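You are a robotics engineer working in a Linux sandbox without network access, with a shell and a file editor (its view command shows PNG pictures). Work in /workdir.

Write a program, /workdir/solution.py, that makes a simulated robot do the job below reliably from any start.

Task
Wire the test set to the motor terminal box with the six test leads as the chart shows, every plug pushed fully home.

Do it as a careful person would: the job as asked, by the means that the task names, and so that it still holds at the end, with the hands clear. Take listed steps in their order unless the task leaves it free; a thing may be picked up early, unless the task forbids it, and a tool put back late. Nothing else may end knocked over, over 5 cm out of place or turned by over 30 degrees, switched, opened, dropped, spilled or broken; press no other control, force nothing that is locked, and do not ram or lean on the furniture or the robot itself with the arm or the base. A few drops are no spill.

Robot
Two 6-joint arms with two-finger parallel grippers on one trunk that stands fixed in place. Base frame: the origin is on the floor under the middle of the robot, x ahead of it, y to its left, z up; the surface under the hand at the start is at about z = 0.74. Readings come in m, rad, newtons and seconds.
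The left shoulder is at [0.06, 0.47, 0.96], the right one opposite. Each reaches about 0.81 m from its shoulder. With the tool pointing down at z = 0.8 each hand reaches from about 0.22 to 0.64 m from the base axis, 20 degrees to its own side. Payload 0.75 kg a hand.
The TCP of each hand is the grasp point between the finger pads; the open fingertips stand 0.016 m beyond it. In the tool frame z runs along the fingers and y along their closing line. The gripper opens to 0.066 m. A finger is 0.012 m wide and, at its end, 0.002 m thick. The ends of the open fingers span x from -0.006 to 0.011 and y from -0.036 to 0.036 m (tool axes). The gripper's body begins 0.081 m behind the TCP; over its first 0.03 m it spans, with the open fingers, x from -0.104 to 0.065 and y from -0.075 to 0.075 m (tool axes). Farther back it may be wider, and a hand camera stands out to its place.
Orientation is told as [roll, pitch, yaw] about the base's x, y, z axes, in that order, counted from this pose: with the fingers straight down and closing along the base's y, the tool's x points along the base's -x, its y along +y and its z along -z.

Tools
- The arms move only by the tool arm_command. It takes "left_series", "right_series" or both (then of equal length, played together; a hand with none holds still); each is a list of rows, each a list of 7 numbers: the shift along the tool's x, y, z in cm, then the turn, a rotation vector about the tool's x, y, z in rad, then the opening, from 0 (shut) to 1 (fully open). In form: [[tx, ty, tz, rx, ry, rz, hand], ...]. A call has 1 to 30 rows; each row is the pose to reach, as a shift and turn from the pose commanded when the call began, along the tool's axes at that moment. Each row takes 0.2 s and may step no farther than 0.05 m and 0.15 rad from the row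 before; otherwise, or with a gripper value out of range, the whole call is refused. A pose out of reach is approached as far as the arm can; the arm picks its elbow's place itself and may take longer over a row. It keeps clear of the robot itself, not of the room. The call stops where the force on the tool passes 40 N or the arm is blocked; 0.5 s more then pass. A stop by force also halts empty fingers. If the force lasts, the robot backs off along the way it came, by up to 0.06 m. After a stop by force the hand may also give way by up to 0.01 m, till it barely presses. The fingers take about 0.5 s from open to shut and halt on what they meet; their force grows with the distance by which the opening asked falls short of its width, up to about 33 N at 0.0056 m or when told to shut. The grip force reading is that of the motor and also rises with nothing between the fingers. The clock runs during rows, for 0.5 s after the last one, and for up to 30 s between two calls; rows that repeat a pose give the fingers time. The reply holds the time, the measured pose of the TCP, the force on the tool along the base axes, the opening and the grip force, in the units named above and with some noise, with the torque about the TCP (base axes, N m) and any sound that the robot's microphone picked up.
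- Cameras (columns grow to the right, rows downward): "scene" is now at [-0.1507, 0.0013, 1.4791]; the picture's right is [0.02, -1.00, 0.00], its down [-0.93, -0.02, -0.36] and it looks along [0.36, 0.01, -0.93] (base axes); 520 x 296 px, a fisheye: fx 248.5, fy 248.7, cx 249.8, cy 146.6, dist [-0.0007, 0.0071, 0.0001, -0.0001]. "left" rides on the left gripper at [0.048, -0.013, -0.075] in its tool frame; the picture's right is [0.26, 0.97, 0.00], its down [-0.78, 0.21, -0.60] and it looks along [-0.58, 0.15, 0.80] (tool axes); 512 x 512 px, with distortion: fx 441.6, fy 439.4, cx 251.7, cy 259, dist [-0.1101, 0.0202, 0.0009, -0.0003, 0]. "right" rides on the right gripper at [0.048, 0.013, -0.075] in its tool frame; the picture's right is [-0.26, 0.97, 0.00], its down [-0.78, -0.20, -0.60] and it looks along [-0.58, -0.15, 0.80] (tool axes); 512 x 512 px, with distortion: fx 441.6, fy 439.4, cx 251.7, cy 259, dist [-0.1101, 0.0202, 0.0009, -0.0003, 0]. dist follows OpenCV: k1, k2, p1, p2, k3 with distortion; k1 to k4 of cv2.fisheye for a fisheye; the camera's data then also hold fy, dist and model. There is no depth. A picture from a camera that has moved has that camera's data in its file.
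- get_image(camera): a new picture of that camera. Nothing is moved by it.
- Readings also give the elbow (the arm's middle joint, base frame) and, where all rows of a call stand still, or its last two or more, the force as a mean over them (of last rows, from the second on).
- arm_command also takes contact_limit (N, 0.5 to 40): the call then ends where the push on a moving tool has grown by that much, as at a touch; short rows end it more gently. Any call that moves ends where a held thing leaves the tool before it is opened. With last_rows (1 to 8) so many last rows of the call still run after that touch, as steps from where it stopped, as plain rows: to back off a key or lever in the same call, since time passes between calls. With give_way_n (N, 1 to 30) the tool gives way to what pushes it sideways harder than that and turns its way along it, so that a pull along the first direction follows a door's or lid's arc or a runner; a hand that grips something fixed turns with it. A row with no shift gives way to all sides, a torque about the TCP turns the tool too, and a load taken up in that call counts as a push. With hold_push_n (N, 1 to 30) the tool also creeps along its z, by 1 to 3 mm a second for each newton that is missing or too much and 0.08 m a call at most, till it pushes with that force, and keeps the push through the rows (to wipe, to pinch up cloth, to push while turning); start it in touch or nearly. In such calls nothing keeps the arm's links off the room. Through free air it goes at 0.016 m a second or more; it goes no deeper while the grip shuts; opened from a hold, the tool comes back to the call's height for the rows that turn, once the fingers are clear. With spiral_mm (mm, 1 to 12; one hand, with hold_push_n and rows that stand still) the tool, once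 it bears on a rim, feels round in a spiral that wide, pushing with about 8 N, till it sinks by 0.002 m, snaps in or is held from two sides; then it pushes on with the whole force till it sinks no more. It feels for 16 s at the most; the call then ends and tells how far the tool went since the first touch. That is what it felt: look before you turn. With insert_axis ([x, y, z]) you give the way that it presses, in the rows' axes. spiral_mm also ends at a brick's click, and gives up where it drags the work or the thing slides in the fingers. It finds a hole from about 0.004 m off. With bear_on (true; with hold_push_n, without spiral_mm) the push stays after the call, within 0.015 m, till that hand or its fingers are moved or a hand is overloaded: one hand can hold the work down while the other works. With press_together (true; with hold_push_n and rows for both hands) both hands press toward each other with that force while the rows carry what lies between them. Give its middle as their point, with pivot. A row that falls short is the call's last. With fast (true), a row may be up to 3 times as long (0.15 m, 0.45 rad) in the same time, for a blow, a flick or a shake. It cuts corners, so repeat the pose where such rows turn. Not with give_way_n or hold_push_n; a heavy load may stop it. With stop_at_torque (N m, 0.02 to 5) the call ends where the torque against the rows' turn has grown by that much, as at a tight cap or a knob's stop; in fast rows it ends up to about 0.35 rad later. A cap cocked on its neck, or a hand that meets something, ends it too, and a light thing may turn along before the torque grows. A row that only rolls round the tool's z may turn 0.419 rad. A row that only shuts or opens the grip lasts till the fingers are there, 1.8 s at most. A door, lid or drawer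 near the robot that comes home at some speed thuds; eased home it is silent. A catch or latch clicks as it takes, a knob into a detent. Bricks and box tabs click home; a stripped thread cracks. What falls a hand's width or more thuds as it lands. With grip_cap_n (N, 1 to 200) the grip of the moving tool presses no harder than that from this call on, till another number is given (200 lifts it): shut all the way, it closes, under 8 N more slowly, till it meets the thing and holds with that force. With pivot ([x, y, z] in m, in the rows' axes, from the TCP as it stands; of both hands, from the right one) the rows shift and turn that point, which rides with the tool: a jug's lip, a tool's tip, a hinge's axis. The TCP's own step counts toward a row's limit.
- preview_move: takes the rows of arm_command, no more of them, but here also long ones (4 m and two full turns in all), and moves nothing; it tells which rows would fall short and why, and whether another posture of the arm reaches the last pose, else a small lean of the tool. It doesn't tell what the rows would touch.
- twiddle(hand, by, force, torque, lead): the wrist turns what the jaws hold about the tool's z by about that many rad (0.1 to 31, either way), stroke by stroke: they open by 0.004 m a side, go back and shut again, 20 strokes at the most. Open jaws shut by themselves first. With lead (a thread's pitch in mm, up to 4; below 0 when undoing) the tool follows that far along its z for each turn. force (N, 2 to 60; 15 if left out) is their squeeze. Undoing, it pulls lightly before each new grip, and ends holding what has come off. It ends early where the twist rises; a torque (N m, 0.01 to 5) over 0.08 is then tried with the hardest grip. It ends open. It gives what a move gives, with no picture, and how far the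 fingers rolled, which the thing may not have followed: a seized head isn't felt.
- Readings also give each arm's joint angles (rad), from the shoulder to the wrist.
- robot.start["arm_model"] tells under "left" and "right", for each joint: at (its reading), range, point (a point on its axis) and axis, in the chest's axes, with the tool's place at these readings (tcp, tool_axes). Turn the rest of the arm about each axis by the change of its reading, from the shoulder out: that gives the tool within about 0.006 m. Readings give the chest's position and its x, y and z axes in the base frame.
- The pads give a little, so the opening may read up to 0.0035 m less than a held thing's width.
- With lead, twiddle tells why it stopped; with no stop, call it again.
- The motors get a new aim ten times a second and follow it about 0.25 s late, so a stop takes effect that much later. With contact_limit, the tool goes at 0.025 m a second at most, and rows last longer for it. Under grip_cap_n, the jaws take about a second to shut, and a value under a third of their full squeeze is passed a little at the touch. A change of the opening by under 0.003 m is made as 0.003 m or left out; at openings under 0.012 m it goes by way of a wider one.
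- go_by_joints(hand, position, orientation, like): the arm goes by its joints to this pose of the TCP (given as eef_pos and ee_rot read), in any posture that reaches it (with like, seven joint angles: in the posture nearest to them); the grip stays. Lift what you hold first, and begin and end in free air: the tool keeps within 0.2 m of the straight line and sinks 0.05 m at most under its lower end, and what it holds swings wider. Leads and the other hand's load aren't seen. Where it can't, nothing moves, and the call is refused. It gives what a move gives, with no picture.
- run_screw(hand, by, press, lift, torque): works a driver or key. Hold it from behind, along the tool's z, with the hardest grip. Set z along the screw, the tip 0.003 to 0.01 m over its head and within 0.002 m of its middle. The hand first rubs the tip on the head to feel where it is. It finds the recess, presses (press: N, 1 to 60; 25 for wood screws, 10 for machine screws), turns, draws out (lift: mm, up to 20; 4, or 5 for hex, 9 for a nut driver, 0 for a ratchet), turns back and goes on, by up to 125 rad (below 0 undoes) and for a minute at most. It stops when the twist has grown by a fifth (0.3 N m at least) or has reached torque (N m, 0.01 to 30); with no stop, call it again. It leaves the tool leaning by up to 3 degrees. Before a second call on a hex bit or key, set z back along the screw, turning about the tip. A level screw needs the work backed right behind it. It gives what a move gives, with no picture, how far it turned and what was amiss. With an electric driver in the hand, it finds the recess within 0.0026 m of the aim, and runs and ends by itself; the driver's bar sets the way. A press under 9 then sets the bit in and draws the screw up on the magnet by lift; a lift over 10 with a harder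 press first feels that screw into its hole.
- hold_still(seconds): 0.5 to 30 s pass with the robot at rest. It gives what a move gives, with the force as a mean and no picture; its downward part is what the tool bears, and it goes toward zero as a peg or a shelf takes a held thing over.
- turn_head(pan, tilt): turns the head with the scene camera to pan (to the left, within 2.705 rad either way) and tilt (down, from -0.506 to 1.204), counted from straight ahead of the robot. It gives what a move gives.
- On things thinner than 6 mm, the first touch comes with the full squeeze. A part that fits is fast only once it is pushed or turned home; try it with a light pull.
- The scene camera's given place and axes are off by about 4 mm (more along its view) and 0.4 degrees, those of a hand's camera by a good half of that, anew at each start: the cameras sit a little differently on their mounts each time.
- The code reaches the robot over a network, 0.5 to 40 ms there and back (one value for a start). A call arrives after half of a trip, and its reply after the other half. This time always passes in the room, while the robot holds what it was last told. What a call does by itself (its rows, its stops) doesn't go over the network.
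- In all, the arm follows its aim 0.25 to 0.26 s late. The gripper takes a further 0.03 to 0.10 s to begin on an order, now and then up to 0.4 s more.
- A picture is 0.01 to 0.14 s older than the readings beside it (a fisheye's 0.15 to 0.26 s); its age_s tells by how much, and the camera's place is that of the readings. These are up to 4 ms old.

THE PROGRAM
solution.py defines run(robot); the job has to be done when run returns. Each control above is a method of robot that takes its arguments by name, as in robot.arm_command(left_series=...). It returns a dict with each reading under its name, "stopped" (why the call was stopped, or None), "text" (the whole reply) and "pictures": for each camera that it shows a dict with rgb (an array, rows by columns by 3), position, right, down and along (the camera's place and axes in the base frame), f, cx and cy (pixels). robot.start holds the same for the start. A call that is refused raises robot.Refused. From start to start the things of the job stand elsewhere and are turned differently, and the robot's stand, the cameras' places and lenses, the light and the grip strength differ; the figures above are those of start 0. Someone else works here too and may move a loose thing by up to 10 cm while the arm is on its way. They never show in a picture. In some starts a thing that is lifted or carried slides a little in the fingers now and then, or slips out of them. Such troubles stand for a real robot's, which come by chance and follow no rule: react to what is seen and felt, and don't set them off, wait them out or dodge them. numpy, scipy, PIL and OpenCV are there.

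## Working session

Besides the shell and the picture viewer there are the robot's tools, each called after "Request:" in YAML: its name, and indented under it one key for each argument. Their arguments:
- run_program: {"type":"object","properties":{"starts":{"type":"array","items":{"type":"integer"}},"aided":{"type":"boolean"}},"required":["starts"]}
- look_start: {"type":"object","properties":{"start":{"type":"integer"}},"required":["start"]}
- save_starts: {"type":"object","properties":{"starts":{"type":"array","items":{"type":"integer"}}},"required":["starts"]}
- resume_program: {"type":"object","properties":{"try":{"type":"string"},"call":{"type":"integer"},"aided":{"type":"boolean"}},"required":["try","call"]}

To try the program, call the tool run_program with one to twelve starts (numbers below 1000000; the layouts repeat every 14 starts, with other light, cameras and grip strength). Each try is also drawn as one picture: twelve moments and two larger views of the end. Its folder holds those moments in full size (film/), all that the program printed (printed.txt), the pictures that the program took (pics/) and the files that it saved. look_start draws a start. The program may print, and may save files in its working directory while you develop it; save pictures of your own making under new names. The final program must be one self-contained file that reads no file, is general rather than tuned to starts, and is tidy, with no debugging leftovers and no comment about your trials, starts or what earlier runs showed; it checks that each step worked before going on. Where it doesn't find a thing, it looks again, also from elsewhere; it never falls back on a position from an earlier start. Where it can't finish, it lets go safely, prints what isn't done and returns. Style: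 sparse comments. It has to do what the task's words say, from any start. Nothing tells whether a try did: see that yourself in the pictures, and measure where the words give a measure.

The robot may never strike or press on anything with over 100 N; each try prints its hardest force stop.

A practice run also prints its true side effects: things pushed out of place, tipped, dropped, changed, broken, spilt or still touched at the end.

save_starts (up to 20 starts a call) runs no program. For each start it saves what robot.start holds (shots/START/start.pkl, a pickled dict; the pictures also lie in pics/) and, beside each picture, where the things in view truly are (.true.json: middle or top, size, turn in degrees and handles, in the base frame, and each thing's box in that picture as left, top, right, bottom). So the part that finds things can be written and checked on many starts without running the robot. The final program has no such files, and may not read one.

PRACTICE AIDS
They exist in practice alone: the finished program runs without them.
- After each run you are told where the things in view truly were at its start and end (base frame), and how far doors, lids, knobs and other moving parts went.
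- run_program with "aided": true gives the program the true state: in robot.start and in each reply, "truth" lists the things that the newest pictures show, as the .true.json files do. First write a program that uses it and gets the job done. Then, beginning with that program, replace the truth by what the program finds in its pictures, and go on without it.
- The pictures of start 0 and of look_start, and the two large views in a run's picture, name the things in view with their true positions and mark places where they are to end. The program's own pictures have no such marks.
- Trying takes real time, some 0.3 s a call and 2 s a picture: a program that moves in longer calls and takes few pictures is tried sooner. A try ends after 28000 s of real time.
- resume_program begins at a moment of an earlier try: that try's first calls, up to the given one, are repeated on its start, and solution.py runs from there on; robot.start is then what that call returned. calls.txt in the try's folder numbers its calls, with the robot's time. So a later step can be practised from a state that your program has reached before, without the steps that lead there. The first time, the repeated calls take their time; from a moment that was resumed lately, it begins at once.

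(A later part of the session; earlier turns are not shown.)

```bash
cd /workdir; sed -n '/^\[753\]/,/^\[900\]/p' runs/032_start270/log.txt | grep -v "stride\|creep" | cut -c1-200 | head -150
```

```text
[753] track 0 577 0.8147 0.08143 [-0.   0.2 -0.6  1.5 -4.4  3.8]
[753] cand white [0.3314 0.1045 0.7464] 30.93 0.8103
[753] plugs white [([331.0, 104.0], 31, 0.81), ([400.0, 406.0], 4, 0.77)]
[753] == direct white left [0.3997 0.4059] 4 (0, 4)
[754]   mv left [381.7 405.8 794.6] q [0.22, 0.22, 2.34, -0.13, 0.4, 0.42] lag [ 8.9 -0.6  6.7] F [-4.2  0.4  1.7] op 0.0241 
[755] refit [1. 1. 1.] [1. 1. 1.] 0.9754
[755] hover [394.  406.9 752. ] 4.401 0.005787
[756]   mv left [382.4 406.  780.6] q [0.22, 0.27, 2.34, -0.15, 0.34, 0.45] lag [2.1 0.5 3.1] F [ 1.4 -0.2  3. ] op 0.0241 
[757] refit [1.  1.  0.9] [1. 1. 1.] 0.9631
[757] hover [394.  406.5 751.6] 4.394 0.0003915
[758]   mv left [387.5 405.5 761.8] q [0.22, 0.34, 2.33, -0.2, 0.28, 0.5] lag [7.1 0.2 4.5] F [-3.4  0.5  3.3] op 0.0241 
[758] landed [ 1.5 -0.4 -1. ]
[759]   mv left [386.8 405.7 757.8] q [0.22, 0.35, 2.33, -0.22, 0.27, 0.53] lag [ 3.4 -1.5  3.3] F [-0.7  0.4  4.5] op 0.0238 
[759] landed [ 0.8 -0.2 -5. ]
[760]   mv left [387.  405.8 757.6] q [0.22, 0.35, 2.33, -0.24, 0.27, 0.54] lag [ 3.9 -0.2  0.1] F [-7.6  0.7 16.1] op 0.0238 
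[760] landed [ 1.  -0.1 -5.2]
[761]   mv left [386.8 405.9 757.8] q [0.22, 0.35, 2.33, -0.24, 0.27, 0.55] lag [ 6.9 -0.9  6.8] F [-1.4 -0.1  0.8] op 0.0241 
[762]   mv left [387.6 405.5 757.9] q [0.22, 0.35, 2.33, -0.24, 0.27, 0.55] lag [ 6.1 -0.6  6.7] F [ 0.4   0.28 -0.19] op 0.0133 
[763]   mv left [384.8 405.5 770.7] q [0.22, 0.31, 2.33, -0.19, 0.31, 0.5] lag [4.1 0.1 8.4] F [ 4.8 -2.4 -5.4] op 0.0133 
[764]   mv left [370.3 405.5 770.7] q [0.23, 0.28, 2.38, -0.21, 0.29, 0.54] lag [ 2.1 -2.8  7.9] F [ 5.6  0.1 -4.5] op 0.0133 
[765]   mv left [359.7 405.2 777. ] q [0.25, 0.24, 2.42, -0.23, 0.3, 0.57] lag [ 2.  -3.3  7.9] F [ 4.7  1.  -4.9] op 0.0133 
[766]   mv left [355.9 404.7 798.4] q [0.25, 0.15, 2.43, -0.18, 0.37, 0.52] lag [ 0.9 -3.   6.6] F [ 5.9 -1.1 -4.9] op 0.0133 
[767]   mv left [352.2 403.4 808.4] q [0.26, 0.11, 2.43, -0.14, 0.41, 0.48] lag [ 2.1 -1.7  6.7] F [ 5.6 -1.3 -3.9] op 0.0133 
[768] held [   0.3   -0.     3.8 -389.  -152.9  -28.2] [0.8904 0.76   0.625 ] [0.6 1.  1. ] [0.64, 0.64, 0.54]
[768] fouled 0.003831
[768] !! setback the white plug sits askew in the fingers
[769]   mv left [346.6 402.7 836.9] q [0.27, 0.0, 2.43, -0.12, 0.52, 0.47] lag [ 7.4 -3.5  9.8] F [-1.4  1.4 -4.9] op 0.0133 
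[770]   mv left [341.3 403.1 850.4] q [0.26, -0.03, 2.38, -0.04, 0.66, 0.34] lag [ 6.1 -0.2  5.2] F [-5.  -0.2  0.1] op 0.0133 
[771]   mv left [338.3 405.3 836.7] q [0.23, 0.04, 2.35, 0.03, 0.7, 0.22] lag [ 1.8 -0.4  1.3] F [ 0.4 -0.1  1.7] op 0.0133 
[772]   mv left [341.  404.8 809.2] q [0.22, 0.13, 2.37, 0.03, 0.59, 0.21] lag [1.1 0.2 0.8] F [ 0.4 -0.6  2.6] op 0.0133 
[773]   mv left [343.4 405.4 780.2] q [0.22, 0.24, 2.37, 0.03, 0.49, 0.21] lag [ 1.9 -0.5  2.3] F [ 0.6 -1.3  2.4] op 0.0133 
[775]   mv left [345.5 405.2 757. ] q [0.22, 0.32, 2.37, -0.0, 0.39, 0.25] lag [ 1.9 -2.8  2.1] F [0.3 1.6 4.2] op 0.0133 
[776]   mv left [345.2 405.5 757. ] q [0.22, 0.32, 2.37, -0.0, 0.4, 0.25] lag [ 2.2 -3.   2.1] F [-0.45  0.19 -0.02] op 0.0245 
[777]   mv left [344.4 406.  769. ] q [0.22, 0.27, 2.38, -0.0, 0.44, 0.25] lag [ 3.  -2.2  6.9] F [ 5.3 -1.1 -5.2] op 0.0245 
[778]   mv left [343.2 407.2 805.3] q [0.22, 0.15, 2.37, 0.01, 0.57, 0.24] lag [ 3.7 -2.7  5.6] F [ 2.9  0.6 -2.5] op 0.0503 
[779]   mv left [343.  407.5 834.3] q [0.22, 0.05, 2.35, 0.0, 0.68, 0.25] lag [ 6.7 -3.6  9.4] F [ 0.1  0.9 -4.2] op 0.0503 
[780]   mv left [339.5 407.  861.6] q [0.23, -0.03, 2.33, 0.02, 0.78, 0.24] lag [ 7.2 -2.9 10.2] F [-0.5  0.2 -4.6] op 0.0503 
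[781]   mv left [336.7 408.9 872.9] q [0.22, -0.06, 2.32, 0.01, 0.84, 0.24] lag [ 5.3 -3.   8.5] F [-1.   2.6 -3.2] op 0.0503 
[782]   mv left [298.3 403.1 890.7] q [0.26, -0.18, 2.37, 0.04, 0.97, -0.01] lag [ 0.1 -2.9  5.2] F [ 5.6 -0.7 -1.2] op 0.066 
[783] track 0 474 0.8945 0.101 [ 0.8 -0.7  0.2  1.9  2.2  0.8]
[783] cand white [0.3547 0.4072 0.7464] -179.1 0.7595
[783] plugs white []
[784]   mv left [274.  102.3 892.3] q [1.03, 0.33, 1.69, 0.04, 1.14, 0.75] lag [ 2.5 -8.2  8.1] F [-3.3  6.2 -0. ] op 0.066 
[785] track 0 577 0.8319 0.07334 [-0.2  0.  -0.6  1.9 -2.8  1.9]
[785] cand white [0.3254 0.1085 0.7464] 12.26 0.7895
[785] plugs white []
[786]   mv left [278.6 363.6 952.6] q [0.44, -0.3, 2.25, 0.04, 1.22, 0.61] lag [0.4 0.4 6.6] F [ 4.3 -2.7  0.4] op 0.066 
[787] track 0 526 0.8954 0.3134 [ 1.6  2.   2.   1.3 -0.   2.3]
[787] cand white [0.3567 0.4072 0.7464] 5.08 0.7581
[787] plugs white []
[788]   mv left [258.2  62.9 955.3] q [1.1, 0.35, 1.44, 0.05, 1.37, 1.28] lag [-0.6 -5.4  9.3] F [-3.1  7.2 -1.5] op 0.066 
[789] track 0 426 0.9484 0.3777 [ 3.1  2.7  1.4 -0.   8.3 -9.6]
[789] cand white [0.3274 0.1085 0.7464] 6.908 0.8302
[789] cand white [0.3394 0.1805 0.7464] -94.21 0.6663
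[789] cand white [0.3634 0.1865 0.7464] -99.54 0.7506
[789] plugs white [([327.0, 108.0], 7, 0.83)]
[790]   mv left [288.1 432.1 919.5] q [0.15, -0.29, 2.36, 0.04, 1.1, -0.58] lag [ 3.6 -0.7  3.3] F [ 5.1 -2.   0. ] op 0.066 
[791] track 0 511 0.8982 0.1491 [-0.3 -1.7 -0.   1.1  0.5  3.6]
[791] cand white [0.3567 0.4052 0.7464] 1.804 0.7836
[791] plugs white [([327.0, 108.0], 7, 0.83), ([357.0, 405.0], 2, 0.78)]
[792]   mv left [268.2  15.1 944.7] q [1.13, 0.53, 1.19, 0.04, 1.45, 0.85] lag [ 0.2 -5.8 11.1] F [-3.7  8.6 -1.4] op 0.066 
[793] track 0 577 0.9584 0.09702 [ 0.9  0.2 -0.5  1.6  4.6 -5.1]
[793] == lay white left [0.3567 0.4052] 2 to [0.33 0.14] 0 1.278
[794]   mv left [349.4 409.7 793.7] q [0.22, 0.17, 2.42, -0.06, 0.41, 0.32] lag [ 4.2 -1.7  4.4] F [-0.8 -0.1  1.8] op 0.0238 
[795] refit [0.9 1.  1. ] [1. 1. 1.] 0.944
[795] hover [352.  406.9 751. ] 1.91 0.004927
[796]   mv left [349.1 409.7 778.3] q [0.22, 0.22, 2.43, -0.08, 0.35, 0.34] lag [ 1.  -0.5  3. ] F [ 1.3 -0.3  2.6] op 0.0238 
[797] refit [0.9 1.  1. ] [0.9 1.  1. ] 0.916
[797] hover [351.9 406.6 750.4] 1.833 0.0003139
[798]   mv left [354.  409.5 760.3] q [0.22, 0.3, 2.42, -0.14, 0.29, 0.41] lag [ 7.  -1.9  4.3] F [-5.9  0.5  6.7] op 0.0238 
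[798] landed [ 2.7 -0.6 -1.1]
[799]   mv left [353.7 409.  757.5] q [0.22, 0.31, 2.42, -0.15, 0.27, 0.42] lag [-1.1  0.   0.6] F [-0.6 -0.5 13.5] op 0.0238 
[799] landed [ 2.3 -1.1 -3.9]
[800]   mv left [353.8 409.  757.5] q [0.22, 0.31, 2.42, -0.16, 0.26, 0.43] lag [-1.3  0.  -2.8] F [-5.1 -0.1 26.9] op 0.0238 
[800] landed [ 2.5 -1.  -4. ]
[801]   mv left [353.6 408.7 757.8] q [0.22, 0.31, 2.42, -0.17, 0.27, 0.44] lag [ 6.7 -2.1  5.2] F [-4.3  0.9  4.8] op 0.0238 
[802]   mv left [353.9 408.  757.6] q [0.22, 0.31, 2.42, -0.16, 0.27, 0.43] lag [ 6.4 -1.3  5.4] F [-4.1  0.3  2. ] op 0.0136 
[803]   mv left [349.6 408.2 767.3] q [0.22, 0.27, 2.43, -0.11, 0.31, 0.38] lag [3.4 0.4 7.8] F [ 3.9 -1.8 -5.1] op 0.0136 
[804]   mv left [334.1 410.  767.4] q [0.23, 0.24, 2.48, -0.14, 0.29, 0.43] lag [ 2.5 -2.4  7.2] F [ 4.6 -0.4 -5.1] op 0.0136 
[805]   mv left [324.1 409.4 774.4] q [0.25, 0.19, 2.52, -0.15, 0.3, 0.44] lag [ 2.1 -2.5  6.9] F [ 5.   0.7 -4.1] op 0.0136 
[806]   mv left [319.3 409.6 794.7] q [0.25, 0.1, 2.52, -0.1, 0.39, 0.41] lag [ 3.7 -2.9  6.8] F [ 2.9 -0.1 -3.7] op 0.0136 
[807]   mv left [317.  408.6 804.2] q [0.26, 0.06, 2.52, -0.09, 0.43, 0.4] lag [ 7.4 -2.6  8.9] F [-0.1  0.7 -4.8] op 0.0136 
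[808] held [  -1.4   -0.2    1.7 -556.7  -24.1   11.8] [0.8 1.  0.9] [0.7 1.  1. ] [0.6, 0.48, 0.54]
[808] fouled 0.03448
[809]   mv left [317.7 407.2 828.2] q [0.27, -0.03, 2.51, -0.08, 0.53, 0.39] lag [ 7.4 -4.2  9. ] F [-0.5  1.  -4.9] op 0.0136 
[810]   mv left [313.6 407.  851. ] q [0.27, -0.12, 2.49, -0.05, 0.63, 0.37] lag [ 7.1 -4.   9.8] F [-1.   0.9 -4.9] op 0.0136 
[811]   mv left [314.8 377.8 850.5] q [0.39, -0.09, 2.46, -0.07, 0.65, 0.49] lag [ 5.5 -3.6  6.4] F [-3.7  3.5 -0.4] op 0.0136 
[812]   mv left [315.  348.1 851.3] q [0.49, -0.05, 2.41, -0.09, 0.67, 0.61] lag [ 5.7 -4.5  6. ] F [-4.4  4.   0.8] op 0.0136 
[813]   mv left [316.3 318.4 851.8] q [0.59, -0.01, 2.35, -0.11, 0.68, 0.71] lag [ 4.9 -5.4  5.8] F [-3.8  3.3 -0.1] op 0.0136 
[814]   mv left [316.8 289.4 852. ] q [0.66, 0.04, 2.29, -0.12, 0.71, 0.78] lag [ 4.7 -6.6  6.1] F [-3.2  4.2  0.7] op 0.0136 
[815]   mv left [318.8 258.8 852.2] q [0.74, 0.1, 2.21, -0.12, 0.74, 0.86] lag [ 3.1 -6.5  6.5] F [-3.7  4.9  0.5] op 0.0136 
[816]   mv left [318.6 228.6 852.5] q [0.81, 0.15, 2.13, -0.13, 0.77, 0.92] lag [ 3.6 -6.5  6.8] F [-4.2  5.4 -0.1] op 0.0136 
[817]   mv left [319.4 198.3 853.6] q [0.86, 0.21, 2.04, -0.14, 0.8, 0.98] lag [ 3.2 -6.3  6.5] F [-2.8  6.   0.6] op 0.0136 
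[818]   mv left [320.9 168.7 853.7] q [0.91, 0.27, 1.95, -0.14, 0.84, 1.02] lag [ 2.  -6.8  7.2] F [-3.6  6.2  0.4] op 0.0136 
[819]   mv left [321.1 138.4 853.8] q [0.96, 0.33, 1.85, -0.15, 0.88, 1.06] lag [ 2.  -6.6  8.1] F [-2.6  6.   0.5] op 0.0136 
[820]   mv left [322.9 139.4 825.1] q [0.95, 0.39, 1.87, -0.16, 0.8, 1.07] lag [ 2.9 -1.5  4.2] F [ 0.9 -0.9  2.2] op 0.0136 
[821]   mv left [328.  138.8 796.7] q [0.94, 0.47, 1.86, -0.18, 0.74, 1.08] lag [ 5.6 -4.9  7.6] F [-4.4  4.1  1.4] op 0.0136 
[822]   mv left [332.2 137.7 784.8] q [0.94, 0.5, 1.86, -0.18, 0.7, 1.08] lag [ 5.5 -6.2  7.3] F [-4.   5.3  2.2] op 0.0136 
[823] track 0 399 0.6398 0.0735 [ -0.2  -1.   -0.7 -21.5   1.5  -1.8]
[824]   mv left [333.1 140.1 761.8] q [0.94, 0.56, 1.87, -0.22, 0.63, 1.14] lag [-0.9 -3.9  0.3] F [-1.3  2.5 12.3] op 0.0136 
[825]   mv left [333.5 140.3 762. ] q [0.94, 0.56, 1.87, -0.22, 0.63, 1.14] lag [-1.3 -4.1  0.1] F [0.02 0.37 0.27] op 0.0245 
[826]   mv left [330.8 141.  771.7] q [0.94, 0.54, 1.87, -0.21, 0.67, 1.14] lag [ 1.6 -7.2 14.9] F [ 3.6 -4.9 -4.5] op 0.0245 
[827]   mv left [325.2 142.3 801. ] q [0.95, 0.46, 1.87, -0.19, 0.74, 1.13] lag [ 3.1 -8.  15. ] F [ 0.4  1.2 -3.2] op 0.0496 
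[828]   mv left [321.8 141.8 830.1] q [0.96, 0.4, 1.86, -0.17, 0.82, 1.12] lag [  1.9 -10.4  17.3] F [ 0.4  1.  -4.7] op 0.0496 
[829]   mv left [317.2 140.8 859.8] q [0.97, 0.33, 1.85, -0.16, 0.9, 1.11] lag [ 0.9 -8.8 17.5] F [ 0.   1.3 -5.2] op 0.0496 
[830]   mv left [314.4 142.4 871. ] q [0.97, 0.31, 1.84, -0.16, 0.94, 1.11] lag [ 0.7 -6.2 15.2] F [-0.1 -1.  -3.3] op 0.0496 
[831]   mv left [274.6 118.5 889.9] q [1.0, 0.3, 1.75, 0.05, 1.11, 0.73] lag [ 0.5 -5.9 10.1] F [-2.8  4.7 -1.3] op 0.0656 
[832] track 0 432 0.819 0.07483 [-0.3 -0.2 -0.4  0.5 -4.2  2.8]
[832] cand white [0.3497 0.1122 0.7464] 32.19 0.6807
[832] plugs white []
[833]   mv left [256.9  82.8 951.7] q [1.09, 0.29, 1.53, 0.04, 1.34, 1.26] lag [-0.7 -5.  13.1] F [-1.7  5.2 -2.1] op 0.0656 
[834] track 0 552 0.8852 0.1305 [-0.9  1.2 -0.4 -0.9 -6.9  3.5]
[834] cand white [0.3497 0.1142 0.7464] 24.51 0.675
[834] cand white [0.3617 0.2002 0.7464] -104.2 0.719
[834] plugs white []
[835]   mv left [264.1 148.5 916.9] q [0.99, 0.17, 1.84, 0.04, 1.15, 0.25] lag [ 2.9 -0.7 12.3] F [ 3.6 -6.8 -0.5] op 0.0656 
[836] track 0 340 0.7935 0.1908 [ 0.4  0.8  1.8 13.1 -4.6 -1.5]
[836] cand white [0.3477 0.1102 0.7464] 36.9 0.6749
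[836] plugs white []
[837]   mv left [240.3 145.7 944.7] q [1.04, 0.1, 1.83, 0.05, 1.23, 0.76] lag [-0.7 -6.3 15.4] F [ 0.2  0.4 -3.9] op 0.0656 
[838] track 0 541 0.8968 0.1082 [ 0.8  0.5 -0.8  1.1 -3.1  1.8]
[838] cand white [0.35   0.11   0.7464] 32.69 0.6805
[838] cand white [0.446  0.212  0.7464] 30 0.701
[838] plugs white []
[839]   mv left [340.5  74.9 947. ] q [0.94, 0.46, 1.29, 0.05, 1.41, 0.67] lag [ 2.9 -2.2 12.1] F [-5.5  6.6 -1.4] op 0.0656 
[840] track 0 591 0.8951 0.1875 [ 1.9 -0.   0.8 -0.3  7.  -5.4]
[840] cand white [0.346  0.112  0.7464] 25.86 0.7148
[840] plugs white []
[841]   mv left [237.8   4.2 948.7] q [1.19, 0.51, 1.2, 0.04, 1.45, 0.92] lag [-0.6 -4.   9.8] F [-3.5  9.8 -1.7] op 0.0656 
[842] track 0 577 0.9532 0.07257 [ 0.4  0.  -0.7 -0.7  3.  -4.3]
[842] plugs white []
[843]   mv left [340.  215.  943.6] q [0.72, 0.13, 1.79, 0.04, 1.24, 0.44] lag [ 0.8 -0.3 11.9] F [ 5.5 -5.2  0. ] op 0.0656 
[844] track 0 544 0.8893 0.1115 [0.7 0.5 0.8 0.3 2.7 0.5]
[844] plugs white []
[845]   mv left [240.2 287.4 945.5] q [0.77, -0.25, 2.23, 0.05, 1.19, 0.49] lag [-1.5 -4.   5.8] F [ 4.3 -3.   0.1] op 0.0656 
[846] track 0 555 0.9243 0.1526 [ 1.6  0.7 -0.1  0.3  0.7  0.3]
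[846] plugs white []
[847]   mv left [437.9 144.3 945.3] q [0.7, 0.53, 1.19, 0.04, 1.46, 0.43] lag [ 4.9 -1.3 11. ] F [-7.2  4.9 -1.5] op 0.0656 
[848] track 0 525 0.7228 0.2888 [-1.9  1.1  1.9  1.  -4.1  6.8]
[848] cand white [0.462  0.052  0.7464] 130.7 0.665
[848] plugs white []
[849]   mv left [ 248.5  401.6 1051.6] q [0.51, -0.75, 2.25, -0.13, 1.36, 0.5] lag [ 2.1 -0.   3.4] F [ 1.7 -2.6  3.1] op 0.0656 
[850]   mv right [335.5 -55.6 945.8] q [0.99, 0.52, 1.21, 0.0, 1.43, 0.65] lag [0.3 4.5 6.6] F [-4.8 -7.1 -1.7] op 0.0656 
[851] track 0 577 0.9203 0.1125 [ 1.  -0.4 -0.4  1.6  3.5 -1.3]
[851] plugs white []
[852]   mv right [404.5   5.5 926.2] q [0.99, 0.83, 0.74, -0.11, 1.46, 0.67] lag [ 2.7  2.  11.2] F [ -7.3 -11.6  -1.7] op 0.0656 
[853] track 0 546 0.8991 0.06338 [ 0.5 -0.   0.4 -0.   2.1 -1.9]
[853] plugs white []
[854]   mv right [ 250.2 -398.3 1052.2] q [0.53, -0.75, 2.27, -0.18, 1.33, 0.48] lag [ 0.5 -2.7  1.4] F [1.6 2.3 2.4] op 0.0656 
[855]   mv left [439.  285.1 942.6] q [0.44, 0.27, 1.6, 0.05, 1.29, 0.16] lag [ 5.5 -2.2 10.2] F [-6.6  2.5 -1.1] op 0.0656 
```

```bash
cd /workdir; sed -n '/^\[1240\]/,/^\[1300\]/p' runs/032_start267/log.txt | grep -v "stride\|creep" | cut -c1-260 | head -90
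```

```text
[1240]   mv left [481.9  96.2 887.3] q [0.73, 0.87, 0.77, -0.01, 1.55, 0.02] lag [ 4.5 -0.6 13.4] F [-6.3  5.5 -0.1] op 0.0661 
[1241] track 0 514 0.7061 0.1939 [-0.8  1.1  0.7 -3.5  3.5  0.7]
[1241] seat [ -1.4   0.1   0.1 118.3   4.1   3.5] [0.7551 0.     0.9677] [1. 0. 1.]
[1241] == check white (0, 4) [15.3 15.3 15.6]
[1242]   mv left [507.9  80.4 832.1] q [0.84, 0.78, 1.22, -0.54, 0.89, 1.08] lag [ 6.  -4.8 14.2] F [-6.8  7.2  1.5] op 0.0243 
[1243] track 0 430 0.6667 0.0438 [ 0.2  0.3  0.1  4.5 -0.1  4.9]
[1243] seat [ -2.   -0.    0.1  -9.  -10.    1.3] [0.6 0.  1. ] [1. 0. 1.]
[1244]   mv left [490.4  77.9 815.6] q [0.87, 0.79, 1.27, -0.57, 0.86, 1.15] lag [ 1.9 -5.7 24.8] F [ 7.6 -7.9 -3.3] op 0.0243 
[1245] track 0 540 0.8418 0.1398 [ 0.2 -0.5 -0.8 -1.1 -3.6 -1.3]
[1246]   mv left [495.1  77.8 804.6] q [0.86, 0.81, 1.27, -0.58, 0.83, 1.16] lag [ 7.  -3.5 14.5] F [-6.3  7.   2.1] op 0.0243 
[1247] track 0 437 0.8023 0.07075 [-0.4  0.3 -0.2 -1.7 -0.7  0.4]
[1248]   mv left [494.5  79.4 805.4] q [0.86, 0.8, 1.28, -0.58, 0.84, 1.16] lag [ 6.2 -3.6 25.2] F [ 6.7 -8.7 -3.9] op 0.0243 
[1249]   mv left [494.3  79.6 805.5] q [0.86, 0.8, 1.28, -0.57, 0.84, 1.16] lag [ 6.5 -3.8 25.1] F [ 4.8 -6.3 -0.9] op 0.0019 
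[1250]   mv left [496.1  78.9 806.1] q [0.86, 0.81, 1.27, -0.57, 0.84, 1.14] lag [21.6  7.9 19.2] F [-12.7   7.2   0.9] op 0.0019 
[1251] track 0 424 0.8048 0.1635 [-0.2 -0.5  0.  -1.2  0.5 -0.6]
[1251] push 7 16.8 [-12.7   7.2   0.9]
[1252]   mv left [497.2  78.8 807.4] q [0.86, 0.81, 1.27, -0.57, 0.84, 1.15] lag [30.5 13.7 24.1] F [-15.5   7.4   0.2] op 0.0019 
[1253] track 0 441 0.8209 0.06609 [-0.1899 -0.0339 -0.0112 -0.6991 -0.6419 -0.087 ]
[1253] push 13 17.73 [-15.5   7.4   0.2]
[1254]   mv left [497.6  78.7 807.8] q [0.86, 0.81, 1.26, -0.57, 0.85, 1.14] lag [41.1 22.4 28.7] F [-23.6  10.2  -0.4] op 0.0019 
[1255] track 0 438 0.8422 0.11 [-0.2609 -0.133   0.1383 -0.3114  0.2343 -0.1662]
[1255] push 18 18 [-23.6  10.2  -0.4]
[1256]   mv left [497.5  77.3 807.6] q [0.86, 0.81, 1.26, -0.57, 0.84, 1.15] lag [49.3 33.9 42.4] F [-11.8  -7.8  -4.2] op 0.0019 
[1257] track 0 436 0.8478 0.08084 [-0.2 -0.2  0.1 -0.1 -1.5 -0.3]
[1257] push 22 18.27 [-11.8  -7.8  -4.2]
[1258]   mv left [498.7  77.  808.1] q [0.86, 0.82, 1.25, -0.57, 0.85, 1.13] lag [54.8 36.2 34.4] F [-30.4  11.1  -0.2] op 0.0019 
[1259] track 0 437 0.8364 0.1123 [-0.3363 -0.0361 -0.0764 -0.0884  0.2203  0.2707]
[1259] push 25 19.13 [-30.4  11.1  -0.2]
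[1260]   mv left [499.1  77.1 808.3] q [0.86, 0.82, 1.24, -0.56, 0.86, 1.14] lag [62.  42.1 38.3] F [-34.4  12.8  -0.5] op 0.0019 
[1261] track 0 440 0.8495 0.1836 [-0.3133 -0.2528  0.3732  0.0975  0.0656 -0.3467]
[1261] push 28 19.36 [-34.4  12.8  -0.5]
[1262]   mv left [496.2  78.4 808.1] q [0.86, 0.82, 1.24, -0.56, 0.87, 1.14] lag [71.1 50.5 50.7] F [-20.2  -7.3  -4.6] op 0.0019 stopped in row 4 (left hand): the arm was blocked (hand on something outside); the commanded pose is now the measured one stops so
[1263] track 0 436 0.8533 0.5063 [ 1.3  0.8 -0.2 -0.8  1.3  0.3]
[1263] push 31 17.01 [-20.2  -7.3  -4.6]
[1264]   mv left [495.9  77.3 805.7] q [0.87, 0.81, 1.26, -0.58, 0.84, 1.16] lag [73.  54.7 54. ] F [-16.7 -11.6  -6.8] op 0.0019 stopped in row 6 (left hand): the arm was blocked (hand on something outside); the commanded pose is now the measured one stops so
[1265] track 0 422 0.801 0.2185 [ 0.3351 -0.0944 -0.5592 -0.684  -0.7096  0.2425]
[1265] push 34 17.27 [-16.7 -11.6  -6.8]
[1266]   mv left [496.5  77.  806.1] q [0.87, 0.81, 1.26, -0.57, 0.84, 1.15] lag [ 4.9 -5.4 19.6] F [-6.8  7.3  0.2] op 0.0019  stops so far: 2
[1267]   mv left [498.6  75.7 807.9] q [0.86, 0.81, 1.26, -0.58, 0.84, 1.15] lag [ 2.8 -4.1 17.9] F [-4.9  5.6  0.3] op 0.0239  stops so far: 2
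[1268] track 0 483 0.8146 0.02792 [ 0.  -0.   0.2  2.   0.5  0.1]
[1268] seat [ -6.   -0.    0.3 248.9 -11.9   1.6] [0.5063 0.     0.9167] [1. 0. 1.]
[1268] == seated white (0, 4) True 0.01104
[1269]   mv left [487.6  77.6 817.2] q [0.88, 0.77, 1.31, -0.58, 0.84, 1.17] lag [ 0.1 -5.3 24. ] F [ 7.4 -8.4 -3.4] op 0.0239  stops so far: 2
[1270] track 0 535 0.8569 0.02331 [ 0.  -0.1  0.   2.2  0.4  0.2]
[1271]   mv left [494.5  76.7 808.3] q [0.87, 0.8, 1.28, -0.58, 0.83, 1.15] lag [ 4.1 -3.  12.4] F [-7.  7.  2.] op 0.0239  stops so far: 2
[1272] track 0 470 0.8134 0.05808 [-0.0814  0.4093  0.0323  0.3794  0.7504  0.3464]
[1273]   mv left [491.8  78.5 806.3] q [0.87, 0.8, 1.29, -0.58, 0.83, 1.16] lag [ 0.8 -6.  24.2] F [ 7.2 -7.7 -3.3] op 0.0239  stops so far: 2
[1274]   mv left [491.6  78.4 806.5] q [0.87, 0.8, 1.29, -0.58, 0.83, 1.16] lag [ 1.  -5.9 24. ] F [ 7.5 -7.8 -0.6] op 0.0023  stops so far: 2
[1275]   mv left [494.4  76.8 806.3] q [0.86, 0.81, 1.27, -0.56, 0.84, 1.14] lag [20.2  9.5 18.9] F [-16.1   9.9   1.6] op 0.0023  stops so far: 2
[1276] track 0 407 0.8216 0.1867 [-0.5 -0.3  0.1 -2.1 -0.7 -0.6]
[1276] push 7 13.68 [-16.1   9.9   1.6]
[1277]   mv left [497.1  76.2 805.6] q [0.86, 0.82, 1.24, -0.56, 0.86, 1.14] lag [33.4 19.3 24.8] F [-25.8  13.5   3.8] op 0.0023  stops so far: 2
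[1278] track 0 410 0.835 0.2758 [-0.6 -0.5  0.2 -1.4 -0.9 -0.2]
[1278] push 13 16.18 [-25.8  13.5   3.8]
[1279]   mv left [497.2  76.  806.1] q [0.87, 0.82, 1.24, -0.57, 0.85, 1.15] lag [42.9 28.4 38.9] F [-17.5   0.7  -1.6] op 0.0023  stops so far: 2
[1280] track 0 422 0.816 0.05356 [-0.1 -0.1  0.1  0.   1.   0.2]
[1280] push 18 16.69 [-17.5   0.7  -1.6]
[1281]   mv left [497.6  76.  806.4] q [0.87, 0.82, 1.24, -0.57, 0.85, 1.15] lag [50.6 35.5 42.4] F [-14.3  -6.1  -3. ] op 0.0023  stops so far: 2
[1282] track 0 423 0.8221 0.08228 [ 0.0363 -0.0566 -0.2181  0.4834 -0.2862 -0.0612]
[1282] push 22 17.12 [-14.3  -6.1  -3. ]
[1283]   mv left [498.3  76.1 806.6] q [0.86, 0.82, 1.24, -0.57, 0.85, 1.14] lag [55.9 41.  44.8] F [-19.6  -3.5  -3.8] op 0.0023  stops so far: 2
[1284] track 0 420 0.837 0.1238 [-0.1302 -0.0524  0.3522  0.5545  0.2908 -0.0572]
[1284] push 25 17.36 [-19.6  -3.5  -3.8]
[1285]   mv left [498.3  76.  806.8] q [0.86, 0.82, 1.24, -0.57, 0.84, 1.15] lag [61.6 46.8 47. ] F [-18.3  -8.6  -4.3] op 0.0023  stops so far: 2
[1286] track 0 424 0.8106 0.04555 [-0.1126 -0.0767  0.0007  0.1934 -0.1773  0.163 ]
[1286] push 28 17.78 [-18.3  -8.6  -4.3]
[1287]   mv left [493.6  77.2 806. ] q [0.87, 0.82, 1.25, -0.56, 0.86, 1.13] lag [72.3 51.3 50.1] F [-21.5  -6.8  -4.9] op 0.0023 stopped in row 4 (left hand): the arm was blocked (hand on something outside); the commanded pose is now the measured one stops so
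[1288] track 0 403 0.8249 0.4991 [ 1.2  0.9 -0.3 -0.6  1.1  0.5]
[1288] push 31 13.06 [-21.5  -6.8  -4.9]
[1289]   mv left [493.6  75.8 804.7] q [0.87, 0.81, 1.27, -0.58, 0.83, 1.16] lag [76.4 58.  52.7] F [-20.2  -8.7  -4.2] op 0.0023 stopped in row 6 (left hand): the arm was blocked (hand on something outside); the commanded pose is now the measured one stops so
[1290] track 0 394 0.7964 0.1368 [ 0.0295 -0.0314 -0.4166 -0.9695 -0.9874 -0.1763]
[1290] push 34 13.19 [-20.2  -8.7  -4.2]
[1291]   mv left [494.   75.7 804.7] q [0.87, 0.81, 1.27, -0.58, 0.83, 1.16] lag [ 3.2 -4.8 19.3] F [-2.3  0.1  2.9] op 0.0023  stops so far: 4
[1292]   mv left [495.6  74.7 805.6] q [0.87, 0.81, 1.27, -0.59, 0.82, 1.16] lag [ 1.5 -3.8 18.4] F [-0.12 -0.8   0.06] op 0.0239  stops so far: 4
[1293] track 0 437 0.7799 0.03585 [-0.   0.1  0.3  1.8 -0.1  0.4]
[1293] seat [  4.3  -0.2  -0.  -75.9  -5.7  19.3] [0.6471 0.     0.8333] [1. 0. 1.]
[1293] == seated white (0, 4) True 0.02131
[1294]   mv left [472.6  74.6 850.3] q [0.9, 0.68, 1.35, -0.59, 0.87, 1.17] lag [-3.4 -4.  21.7] F [ 6.8 -8.6 -3. ] op 0.0239  stops so far: 4
[1295]   mv left [460.5  75.  874.8] q [0.92, 0.61, 1.39, -0.58, 0.89, 1.17] lag [-4.1 -3.2 22.8] F [ 5.6 -7.5 -1.9] op 0.0239  stops so far: 4
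[1296]   mv left [460.9  73.7 874.8] q [0.92, 0.61, 1.39, -0.58, 0.89, 1.17] lag [-1.5 -1.6 18.1] F [ 5.3 -7.2 -1. ] op 0.0239  stops so far: 4
[1297]   mv left [456.5  43.6 878.9] q [0.86, 0.82, 0.91, -0.12, 1.31, 0.57] lag [ 0.9 -2.3 12.2] F [-8.8  9.7 -0.6] op 0.0661  stops so far: 4
[1298] track 0 443 0.7285 0.1485 [-0.5  1.   0.5 -2.1  0.8  0. ]
[1298] seat [ 0.7  0.3 -0.3 20.6  7.1  9. ] [0.8105 0.     0.9545] [1. 0. 1.]
[1298] == check black (0, 5) [17.7]
[1299]   mv left [408.3 -30.2 884. ] q [1.04, 0.85, 0.86, -0.27, 1.23, 0.79] lag [ 1.  -6.1 14. ] F [-7.2 11.9 -0.2] op 0.0661  stops so far: 4
[1300] track 0 583 0.9057 0.2904 [0.3 1.4 2.  3.4 2.5 5.1]
```

```bash
cd /workdir; python dev/show.py 032_start270 753,783,832,834,836,838 3 1; cat src/e_plug.py
```

```text
# ---------------------------------------------------------------- plugs

HUES = {"red": (0.82, -0.43, -0.38), "yellow": (0.46, 0.36, -0.82), "green": (-0.69, 0.72, -0.03), "blue": (-0.63, -0.13, 0.77)}
COLOURS = [*HUES, "white", "black"]
LYING = TABLE + BODY_RADIUS


def lathe(*rings, square=0.0):
    """Corners of a solid along x; each ring is (x, radius), and `square` flattens its four sides."""
    angle = (np.arange(16) + 0.5) * np.pi / 8
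    round_part = np.c_[np.cos(angle), np.sin(angle)]
    return np.vstack([np.c_[np.full(16, x), (r - square) * round_part / np.cos(np.pi / 16) + square * np.sign(round_part)] for x, r in rings])


BODY = lathe((-BODY_HALF, 0.0054), (0.001 - BODY_HALF, BODY_RADIUS), (BODY_HALF - 0.001, BODY_RADIUS), (BODY_HALF, 0.0054), square=0.00225)
PIN = lathe((BODY_HALF, PIN_RADIUS), (PIN_END - 0.0013, PIN_RADIUS), (PIN_END, 0.0009))
BOOT = lathe((-BODY_HALF, 0.00415), (BOOT_END, 0.0025))


def tones(view):
    """The picture in log colours, with the bench's colour as zero."""
    if not hasattr(view, "tones"):
        image = np.log(view.rgb + 10)
        uv = np.mgrid[8:image.shape[1]:16, 8:image.shape[0]:16].reshape(2, -1).T
        rays = view.rays(uv) @ view.pose[:3, :3].T
        hits = view.pose[:3, 3] + rays * (TABLE - view.pose[2, 3]) / np.minimum(rays[:, 2:], -1e-3)
        free = sample(view.free, uv) > 0.5
        bench = free & (hits[:, 0] > 0.25) & (hits[:, 0] < 0.52)
        view.tones = image - np.median(sample(image, uv)[bench if bench.sum() > 40 else free], 0)
    return view.tones


def share_of(colour, image):
    """How much of this colour each of these tones has; the bench and other colours have none."""
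    chroma = image - image.mean(-1, keepdims=True)
    strength = np.linalg.norm(chroma, axis=-1) + 1e-6
    if colour in HUES:
        return strength * np.exp(8 * (chroma @ np.float32(HUES[colour]) / strength - 1))
    return (image.mean(-1) * (1 if colour == "white" else -1)).clip(-0.4, 0.9) * np.exp(-(strength / 0.22) ** 2)


def likeness(view, colour):
    """A picture in which this colour is bright."""
    if colour in HUES:
        return (view.rgb - view.rgb.mean(2, keepdims=True)) @ np.float32(HUES[colour])
    return view.rgb.mean(2) * (1 if colour == "white" else -1)


def plug_outline(view, T):
    """Silhouette points of a plug, their normals, and their part: 0 body, 1 pin, 2 boot."""
    solids = (BODY, PIN, BOOT)
    hulls = [cv2.convexHull(view.lens(apply(T, solid)).astype(np.float32)) for solid in solids]
    size = 0.001 * view.K[0, 0] / T[2, 3]
    kept = []
    for k, solid in enumerate(solids):
        points, normals = outline(view, T, solid, max(1.0, 0.6 * size))
        keep = np.array([all(cv2.pointPolygonTest(hull, tuple(uv), True) < -0.6 * size for j, hull in enumerate(hulls) if j != k)
                         for uv in view.lens(apply(T, points))])
        if solid is BOOT:
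            keep &= points[:, 0] > BOOT_END + 0.001
        kept.append((points[keep], normals[keep], np.full(keep.sum(), k)))
    return [np.concatenate(column) for column in zip(*kept)]


def fit_plug(view, colour, prior, spread, reaches, start=None, pin=True, height=False):
    """Fit a plug's pose in the camera frame; also tells the share of each part's outline that was found."""
    T, image = prior if start is None else start, likeness(view, colour)
    if T[2, 3] < 0.04:
        return T, np.zeros(3), np.zeros(3)
    size, about = view.K[0, 0] / T[2, 3], prior
    if height:
        about, spread = inv(view.pose) @ flat(*(view.pose @ prior)[:3, 3], yaw_of(view.pose @ prior)), spread * (1, 1, 0.01, 1, 1, 1)
    for reach in reaches:
        points, normals, part = plug_outline(view, T)
        if not pin:
            points, normals, part = (column[(part != 1) & (points[:, 0] < BODY_HALF - 0.002)] for column in (points, normals, part))
        uv, reach = view.lens(apply(T, points)), max(1.5, reach * size)
        found, strength = find_edges(view.free, image, uv, normals, reach, 1)
        metal = (part == 1) | (colour == "white" and reach < 0.0008 * size)
        if metal.any():
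            found[metal], strength[metal] = find_edges(view.free, tones(view) * 100, uv[metal], normals[metal], min(reach, max(1.5, 0.002 * size)))
        keep = strength > 2.5
        if keep.sum() < 12:
            return T, np.zeros(3), np.zeros(3)
        T, miss = solve_pose(view, T, points[keep], found[keep], normals[keep], prior, spread, about, max(0.6, 0.00035 * size))
    shown = np.bincount(part, sample(view.free, uv) > 0.99, 3)
    hits = np.bincount(part[keep][miss < max(0.8, 0.0005 * size)], minlength=3)
    return T, hits / np.maximum(shown, 4), shown / np.maximum(np.bincount(part, minlength=3), 1)


def merit(fit):
    _, hits, shown = fit
    weights = np.array([0.6, 0.15, 0.25]) * (shown > 0.25)
    return hits @ weights / max(weights.sum(), 0.6)


def rolled(T, angle):
    return T @ nudge([0, 0, 0, angle, 0, 0])


def best_fit(fits, enough, rate=merit):
    """The best of these fits; those after one that is good enough are never made."""
    best = None
    for fit in fits:
        if best is None or rate(fit) > rate(best) + 0.02:
            best = fit
        if rate(best) > enough:
            break
    return best


def bench_map(view, boxes, centre, size):
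    """The bench seen from above at 1 mm a cell: tones, where they are valid, and each cell's place."""
    steps = np.arange(-size / 2, size / 2, 0.001)
    grid = np.stack(np.broadcast_arrays(centre[0] + steps[:, None], centre[1] + steps[None, :], LYING), -1)
    uv, eye = view.pixels(grid), view.pose[:3, 3]
    valid = (sample(view.free, uv) > 0.99) & (np.linalg.norm(grid - eye, axis=-1) < 3.2 * (eye[2] - LYING))
    valid &= (grid[..., 0] > 0.24) & (grid[..., 0] < 0.68) & ((grid - eye) @ view.pose[:3, 2] > 0.03)
    for box in boxes:
        foot = apply(inv(box), grid)
        valid &= (foot[..., 0] < 0) | (np.abs(foot[..., 1]) > BOX_HALF)
        corners = np.array(list(itertools.product((0, BOX_DEPTH), (-BOX_HALF, BOX_HALF), (-SOCKET_HEIGHT, BOX_HEIGHT - SOCKET_HEIGHT))))
        start, end = apply(inv(box), eye), foot
        with np.errstate(divide="ignore", invalid="ignore"):
            near, far = (corners[0] - start) / (end - start), (corners[-1] - start) / (end - start)
        valid &= np.minimum(near, far).max(-1) > np.minimum(np.maximum(near, far).min(-1), 1)
    return sample(tones(view), uv), valid, grid


def plug_stamp(colour, yaw):
    """A lying plug from above at 2 mm a cell, the patch round it, and its body."""
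    x, y = np.mgrid[-47:47, -47:47] + 0.5
    ahead, aside = x * np.cos(yaw) + y * np.sin(yaw), np.abs(y * np.cos(yaw) - x * np.sin(yaw))
    body = (np.abs(ahead) < 16.5) & (aside < 6.6)
    tail = (ahead < 0) & (aside < np.interp(ahead, (-28.5, -16), (2, 4.2)))
    pin = (ahead > 16.5) & (ahead < 33) & (aside < 1.8)
    layers = np.dstack([(body | tail) + pin * {"black": -0.6, "white": 0.7}.get(colour, 0), (np.abs(ahead) < 41) & (aside < 13), body])
    return cv2.resize(layers.astype(np.float32), (47, 47), interpolation=cv2.INTER_AREA).transpose(2, 0, 1)


def is_plug(view, colour, T, match):
    """Tells a plug from a cable, a shadow or a glint: a black one by its pin, body and tail, the others by their outline."""
    ahead, aside = np.mgrid[-40:31, -16:17] / 1000
    uv = view.pixels(apply(T, np.dstack([ahead, aside, 0 * ahead])))
    tail, body, front = (np.median(sample(tones(view), uv[rows]), 0) for rows in (np.s_[:11], np.s_[29:52], np.s_[60:]))
    if colour not in HUES and np.ptp(np.median(body[14:19], 0)) > 0.35:
        return False
    if colour == "black":
        pin = ndi.white_tophat(front.mean(1), 7)[13:20].max() > 0.13
        wide = body.mean(1).max() - ndi.grey_closing(body.mean(1), 9)[12:21].min() > 0.6
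        cable = ndi.black_tophat(tail.mean(1), 11)[10:23].max() > 0.4
        return sample(view.free, uv)[65, 16] > 0.5 and (pin and wide or match > 0.71 and (pin or cable))
    hits = fit_plug(view, colour, inv(view.pose) @ T, np.array([0.002, 0.002, 0.002, 0.01, 0.03, 0.1]), (0.003, 0.0015, 0.001))[1]
    return hits[0] > 0.6 and hits[2] > 0.35 or match > 0.81


def find_plugs(view, boxes, centre, size, colour):
    """Plugs of this colour that lie on the bench in this picture, as (quality, pose), the best first."""
    image, valid, grid = bench_map(view, boxes, centre, size)
    fine, least = (share_of(colour, image) * valid).astype(np.float32), {"white": 0.08, "black": 0.25}.get(colour, 0.25)
    if cv2.erode(fine, np.ones((5, 5))).max() < least:
        return []
    shown, shares = (blur(layer.astype(np.float32), 0.8)[::2, ::2] for layer in (valid, fine))
    squares, yaws, scores = shares ** 2 / (shown + 1e-3), rad(np.arange(0, 360, 7.5)), []
    for yaw in yaws:
        stamp, patch, body = plug_stamp(colour, yaw)
        n, s, ss, m, mm, sm, core = (cv2.filter2D(layer, -1, kernel, borderType=cv2.BORDER_CONSTANT) for layer, kernel in (
            (shown, patch), (shown, patch * stamp), (shown, patch * stamp ** 2), (shares, patch), (squares, patch),
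            (shares, patch * stamp), (shown, body / body.sum())))
        n = n + 1e-3
        together, spread = sm - s * m / n, np.maximum(ss - s * s / n, 1)
        score = together / np.sqrt(spread * np.maximum(mm - m * m / n, 1e-3)) * (n / patch.sum()).clip(0, 1) ** 0.4
        scores.append(score * (together > least * spread) * (core > 0.9))
    scores, plugs = np.array(scores), []
    best = scores.max(0)
    for r, c in np.argwhere((best == cv2.dilate(best, np.ones((11, 11), np.uint8))) & (best > (0.66 if colour == "white" else 0.6))):
        k = scores[:, r, c].argmax()
        T = flat(*grid[2 * r, 2 * c], yaws[k] + yaws[1] * peak_offset(*scores[np.arange(k - 1, k + 2) % len(yaws), r, c]))
        dbg("cand", colour, T[:3, 3], np.degrees(yaw_of(T)), best[r, c])
        if is_plug(view, colour, T, best[r, c]):
            plugs.append((float(best[r, c]), T))
    return sorted(plugs, key=lambda plug: -plug[0])


def refit_lying(view, boxes, colour, guess, least):
    """A closer fit of a lying plug; it is sought round about if it has moved."""
    def fits(near):
        starts = [(0, 0), (0, 5), (6, 0), (-6, 0), (-12, 0), (12, 0), (-8, 10)]
        for (ahead, up), roll in itertools.product(starts, (0, np.pi / 4)):
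            start = rolled(inv(view.pose) @ flat(*near[:2, 3], LYING + 0.001, yaw_of(near)) @ pose((ahead / 1000, 0, up / 1000)), roll)
            T = fit_plug(view, colour, start, np.array([0.006, 0.006, 0.006, 0.01, 0.03, 0.2]), (0.005, 0.002), height=True)[0]
            yield fit_plug(view, colour, T, np.array([0.002, 0.002, 0.002, 0.2, 0.05, 0.05]), (0.0015, 0.001, 0.0007))

    def rate(fit):
        height = (view.pose @ fit[0])[2, 3] - LYING
        return merit(fit) - (min(height, 0) / 0.012) ** 2 - (max(height, 0) / 0.04) ** 2

    best = best_fit(fits(guess), 0.88, rate)
    if rate(best) < 0.8:
        others = [T for _, T in find_plugs(view, boxes, guess[:2, 3], 0.24, colour)]
        for T in sorted(others, key=lambda T: np.linalg.norm(T[:2, 3] - guess[:2, 3]))[:1]:
            if rate(best) < 0.55 or np.linalg.norm(T[:2, 3] - guess[:2, 3]) < 0.03:
                best = max(best, best_fit(fits(T), 0.88, rate), key=rate)
    dbg("refit", *best[1:], rate(best))
    dbg_data("fit", T=best[0], colour=colour, guess=guess, what="lying")
    T = view.pose @ best[0]
    return shifted(T, (0, 0, max(0, LYING - 0.003 - T[2, 3]))) if rate(best) > least and best[2][0] > 0.4 else None


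def rear_edges(view, T):
    """Points and normals on the upper rims of the body's rear face and of the boot's two ends."""
    points, normals = [], []
    for ring in (BODY[16:32], BOOT[:16], BOOT[16:]):
        at, outward = outline(view, T, ring, 0.0006 * view.K[0, 0] / T[2, 3])
        ahead = view.lens(apply(T, at + (0.001, 0, 0))) - view.lens(apply(T, at))
        upper = (ahead * outward).sum(1) > 0
        points.append(at[upper])
        normals.append(outward[upper])
    return np.vstack(points), np.vstack(normals)


def edge_scores(view, slopes, T, shifts):
    """How well a plug's edges show at this pose, under each of these shifts along its own axes."""
    points, normals = (np.vstack(parts) for parts in zip(plug_outline(view, T)[:2], rear_edges(view, T)))
    uv = view.lens(apply(T, points + shifts[:, None]))
    slope, shown = sample(slopes, uv).reshape(*uv.shape, 2), sample(view.free, uv)
    across = np.abs((slope * normals[:, None]).sum(-1)).max(-1)
    along = np.abs((slope * normals[:, None, ::-1] * [1, -1]).sum(-1)).max(-1)
    clear = (across - along).clip(0)
    return ((clear / (clear + 0.015) - 0.3) * shown).mean(1) + 0.3


def fit_held(view, mount, opening, colour, held, fresh):
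    """The plug's pose in the tool frame, or None. It may have slid and tilted in the plane between the fingers."""
    view = copy.copy(view)
    hide_fingers(view, mount, opening, 2, [np.sign(mount[1, 3])])
    layers = (np.log(view.rgb.mean(2) + 15), likeness(view, colour) / 150)
    slopes = np.dstack([ndi.gaussian_filter(layer, 1.5, order=order) for layer in layers for order in ((0, 1), (1, 0))])
    plane = inv(upright(inv(held)))
    plane = inv(mount) @ shifted(plane @ flat(0, 0, 0, -np.arcsin(plane[1, 0] / np.sign(plane[1, 1]))), (0, -plane[1, 3], 0))
    corner = np.pi / 4 - np.arccos(min(1, (opening - 0.0074) / 0.0064))
    rolls = (corner, -corner, 0) if fresh and corner > 0.1 else (turn_of(inv(plane) @ inv(mount) @ held)[0],)
    shifts = np.array(list(itertools.product(np.arange(-10, 12.1, 1), [0], np.arange(-5, 7.1, 0.6)))) / 1000
    choices = []
    for pitch, roll in itertools.product(np.arange(-0.42, 0.43, 0.06), rolls):
        T = rolled(plane @ nudge([0, 0, 0, 0, pitch, 0]), roll)
        moves = shifts @ plane[:3, :3].T
        scores = edge_scores(view, slopes, T, moves @ T[:3, :3]) - 0.1 * pitch ** 2 - 200 * (shifts ** 2).sum(1)
        choices.append((scores.max(), shifted(T, moves[scores.argmax()])))
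    starts = [T for _, T in sorted(choices, key=lambda choice: -choice[0])[:3]]
    spread = np.array([0.001, 0.0003, 0.001, 0.03, 0.04, 0.02])
    fits = [fit_plug(view, colour, T, spread, (0.0007, 0.0005)) for T in starts]
    if colour != "white":
        fits += [fit_plug(view, colour, T, spread * (3, 1, 2, 1, 2, 1), (0.003, 0.0015, 0.0007, 0.0005)) for T in (*starts[:2], rolled(plane, rolls[0]))]
    if not fresh:
        fits.append(fit_plug(view, colour, inv(mount) @ held, spread / 20, (0.0005,)))
    rates = np.array([edge_scores(view, slopes, fit[0], np.zeros((1, 3)))[0] + (0.1 if colour == "white" else 0.4) * merit(fit) for fit in fits])
    rates[-1] += 0 if fresh else 0.035
    best = fits[rates.argmax()]
    dbg("held", gap(np.eye(4), inv(held) @ mount @ best[0]) * 1e3, *best[1:], rates.round(2).tolist())
    dbg_data("fit", T=best[0], colour=colour, prior=inv(mount) @ held, what="held", fresh=fresh)
    return mount @ best[0] if best[1][0] > 0.4 else None


def cable_share(view, but, plug, ahead, aside, up=0.0):
    """How much of a patch, given in a plug's frame, has the colour of a lead other than these."""
    patch = itertools.product(np.arange(*ahead, 0.001), np.arange(-aside, aside + 1e-6, 0.001), [up])
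    uv = view.pixels(apply(plug, list(patch)))
    seen = sample(tones(view), uv)
    found = [share_of(colour, seen) > {"black": 0.8, "white": 0.2}.get(colour, 0.25) for colour in COLOURS if colour not in but]
    return (np.any(found, 0) & (sample(view.free, uv) > 0.99)).mean()


def buried(view, colour, plug):
    """Tells from a view from above whether a cable runs across a lying plug."""
    return cable_share(view, [colour], plug, (-BODY_HALF, 0.0135), 0.004) > 0.013


def fouled(view, mount, colour, held):
    """Tells whether a cable lies on the held plug. White is left out, since glints look like it."""
    plug = view.pose @ inv(mount) @ inv(upright(inv(held)))
    dbg("fouled", cable_share(view, [colour, "white"], plug, (-BODY_HALF, 0.0125), 0.004, BODY_RADIUS + 0.0017))
    return cable_share(view, [colour, "white"], plug, (-BODY_HALF, 0.0125), 0.004, BODY_RADIUS + 0.0017) > 0.075


def seated_depth(view, colour, seat):
    """How deep the pin is in its socket, or None if no such plug shows there."""
    prior, spread = inv(view.pose) @ seat, np.array([0.005, 0.0003, 0.0003, 0.3, 0.02, 0.02])
    T, hits, shown = best_fit((fit_plug(view, colour, rolled(prior, roll), spread, (0.003, 0.0015, 0.001, 0.0007), rolled(prior @ pose((-out, 0, 0)), roll), False)
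                               for out in (0, 0.004, 0.008) for roll in (0, np.pi / 4)), 0.8)
    dbg("seat", gap(np.eye(4), inv(prior) @ T) * 1e3, hits, shown)
    dbg_data("fit", T=T, colour=colour, prior=prior, what="seat")
    return HOME + (inv(prior) @ T)[0, 3] if hits[0] > 0.4 and shown[0] > 0.5 else None
```

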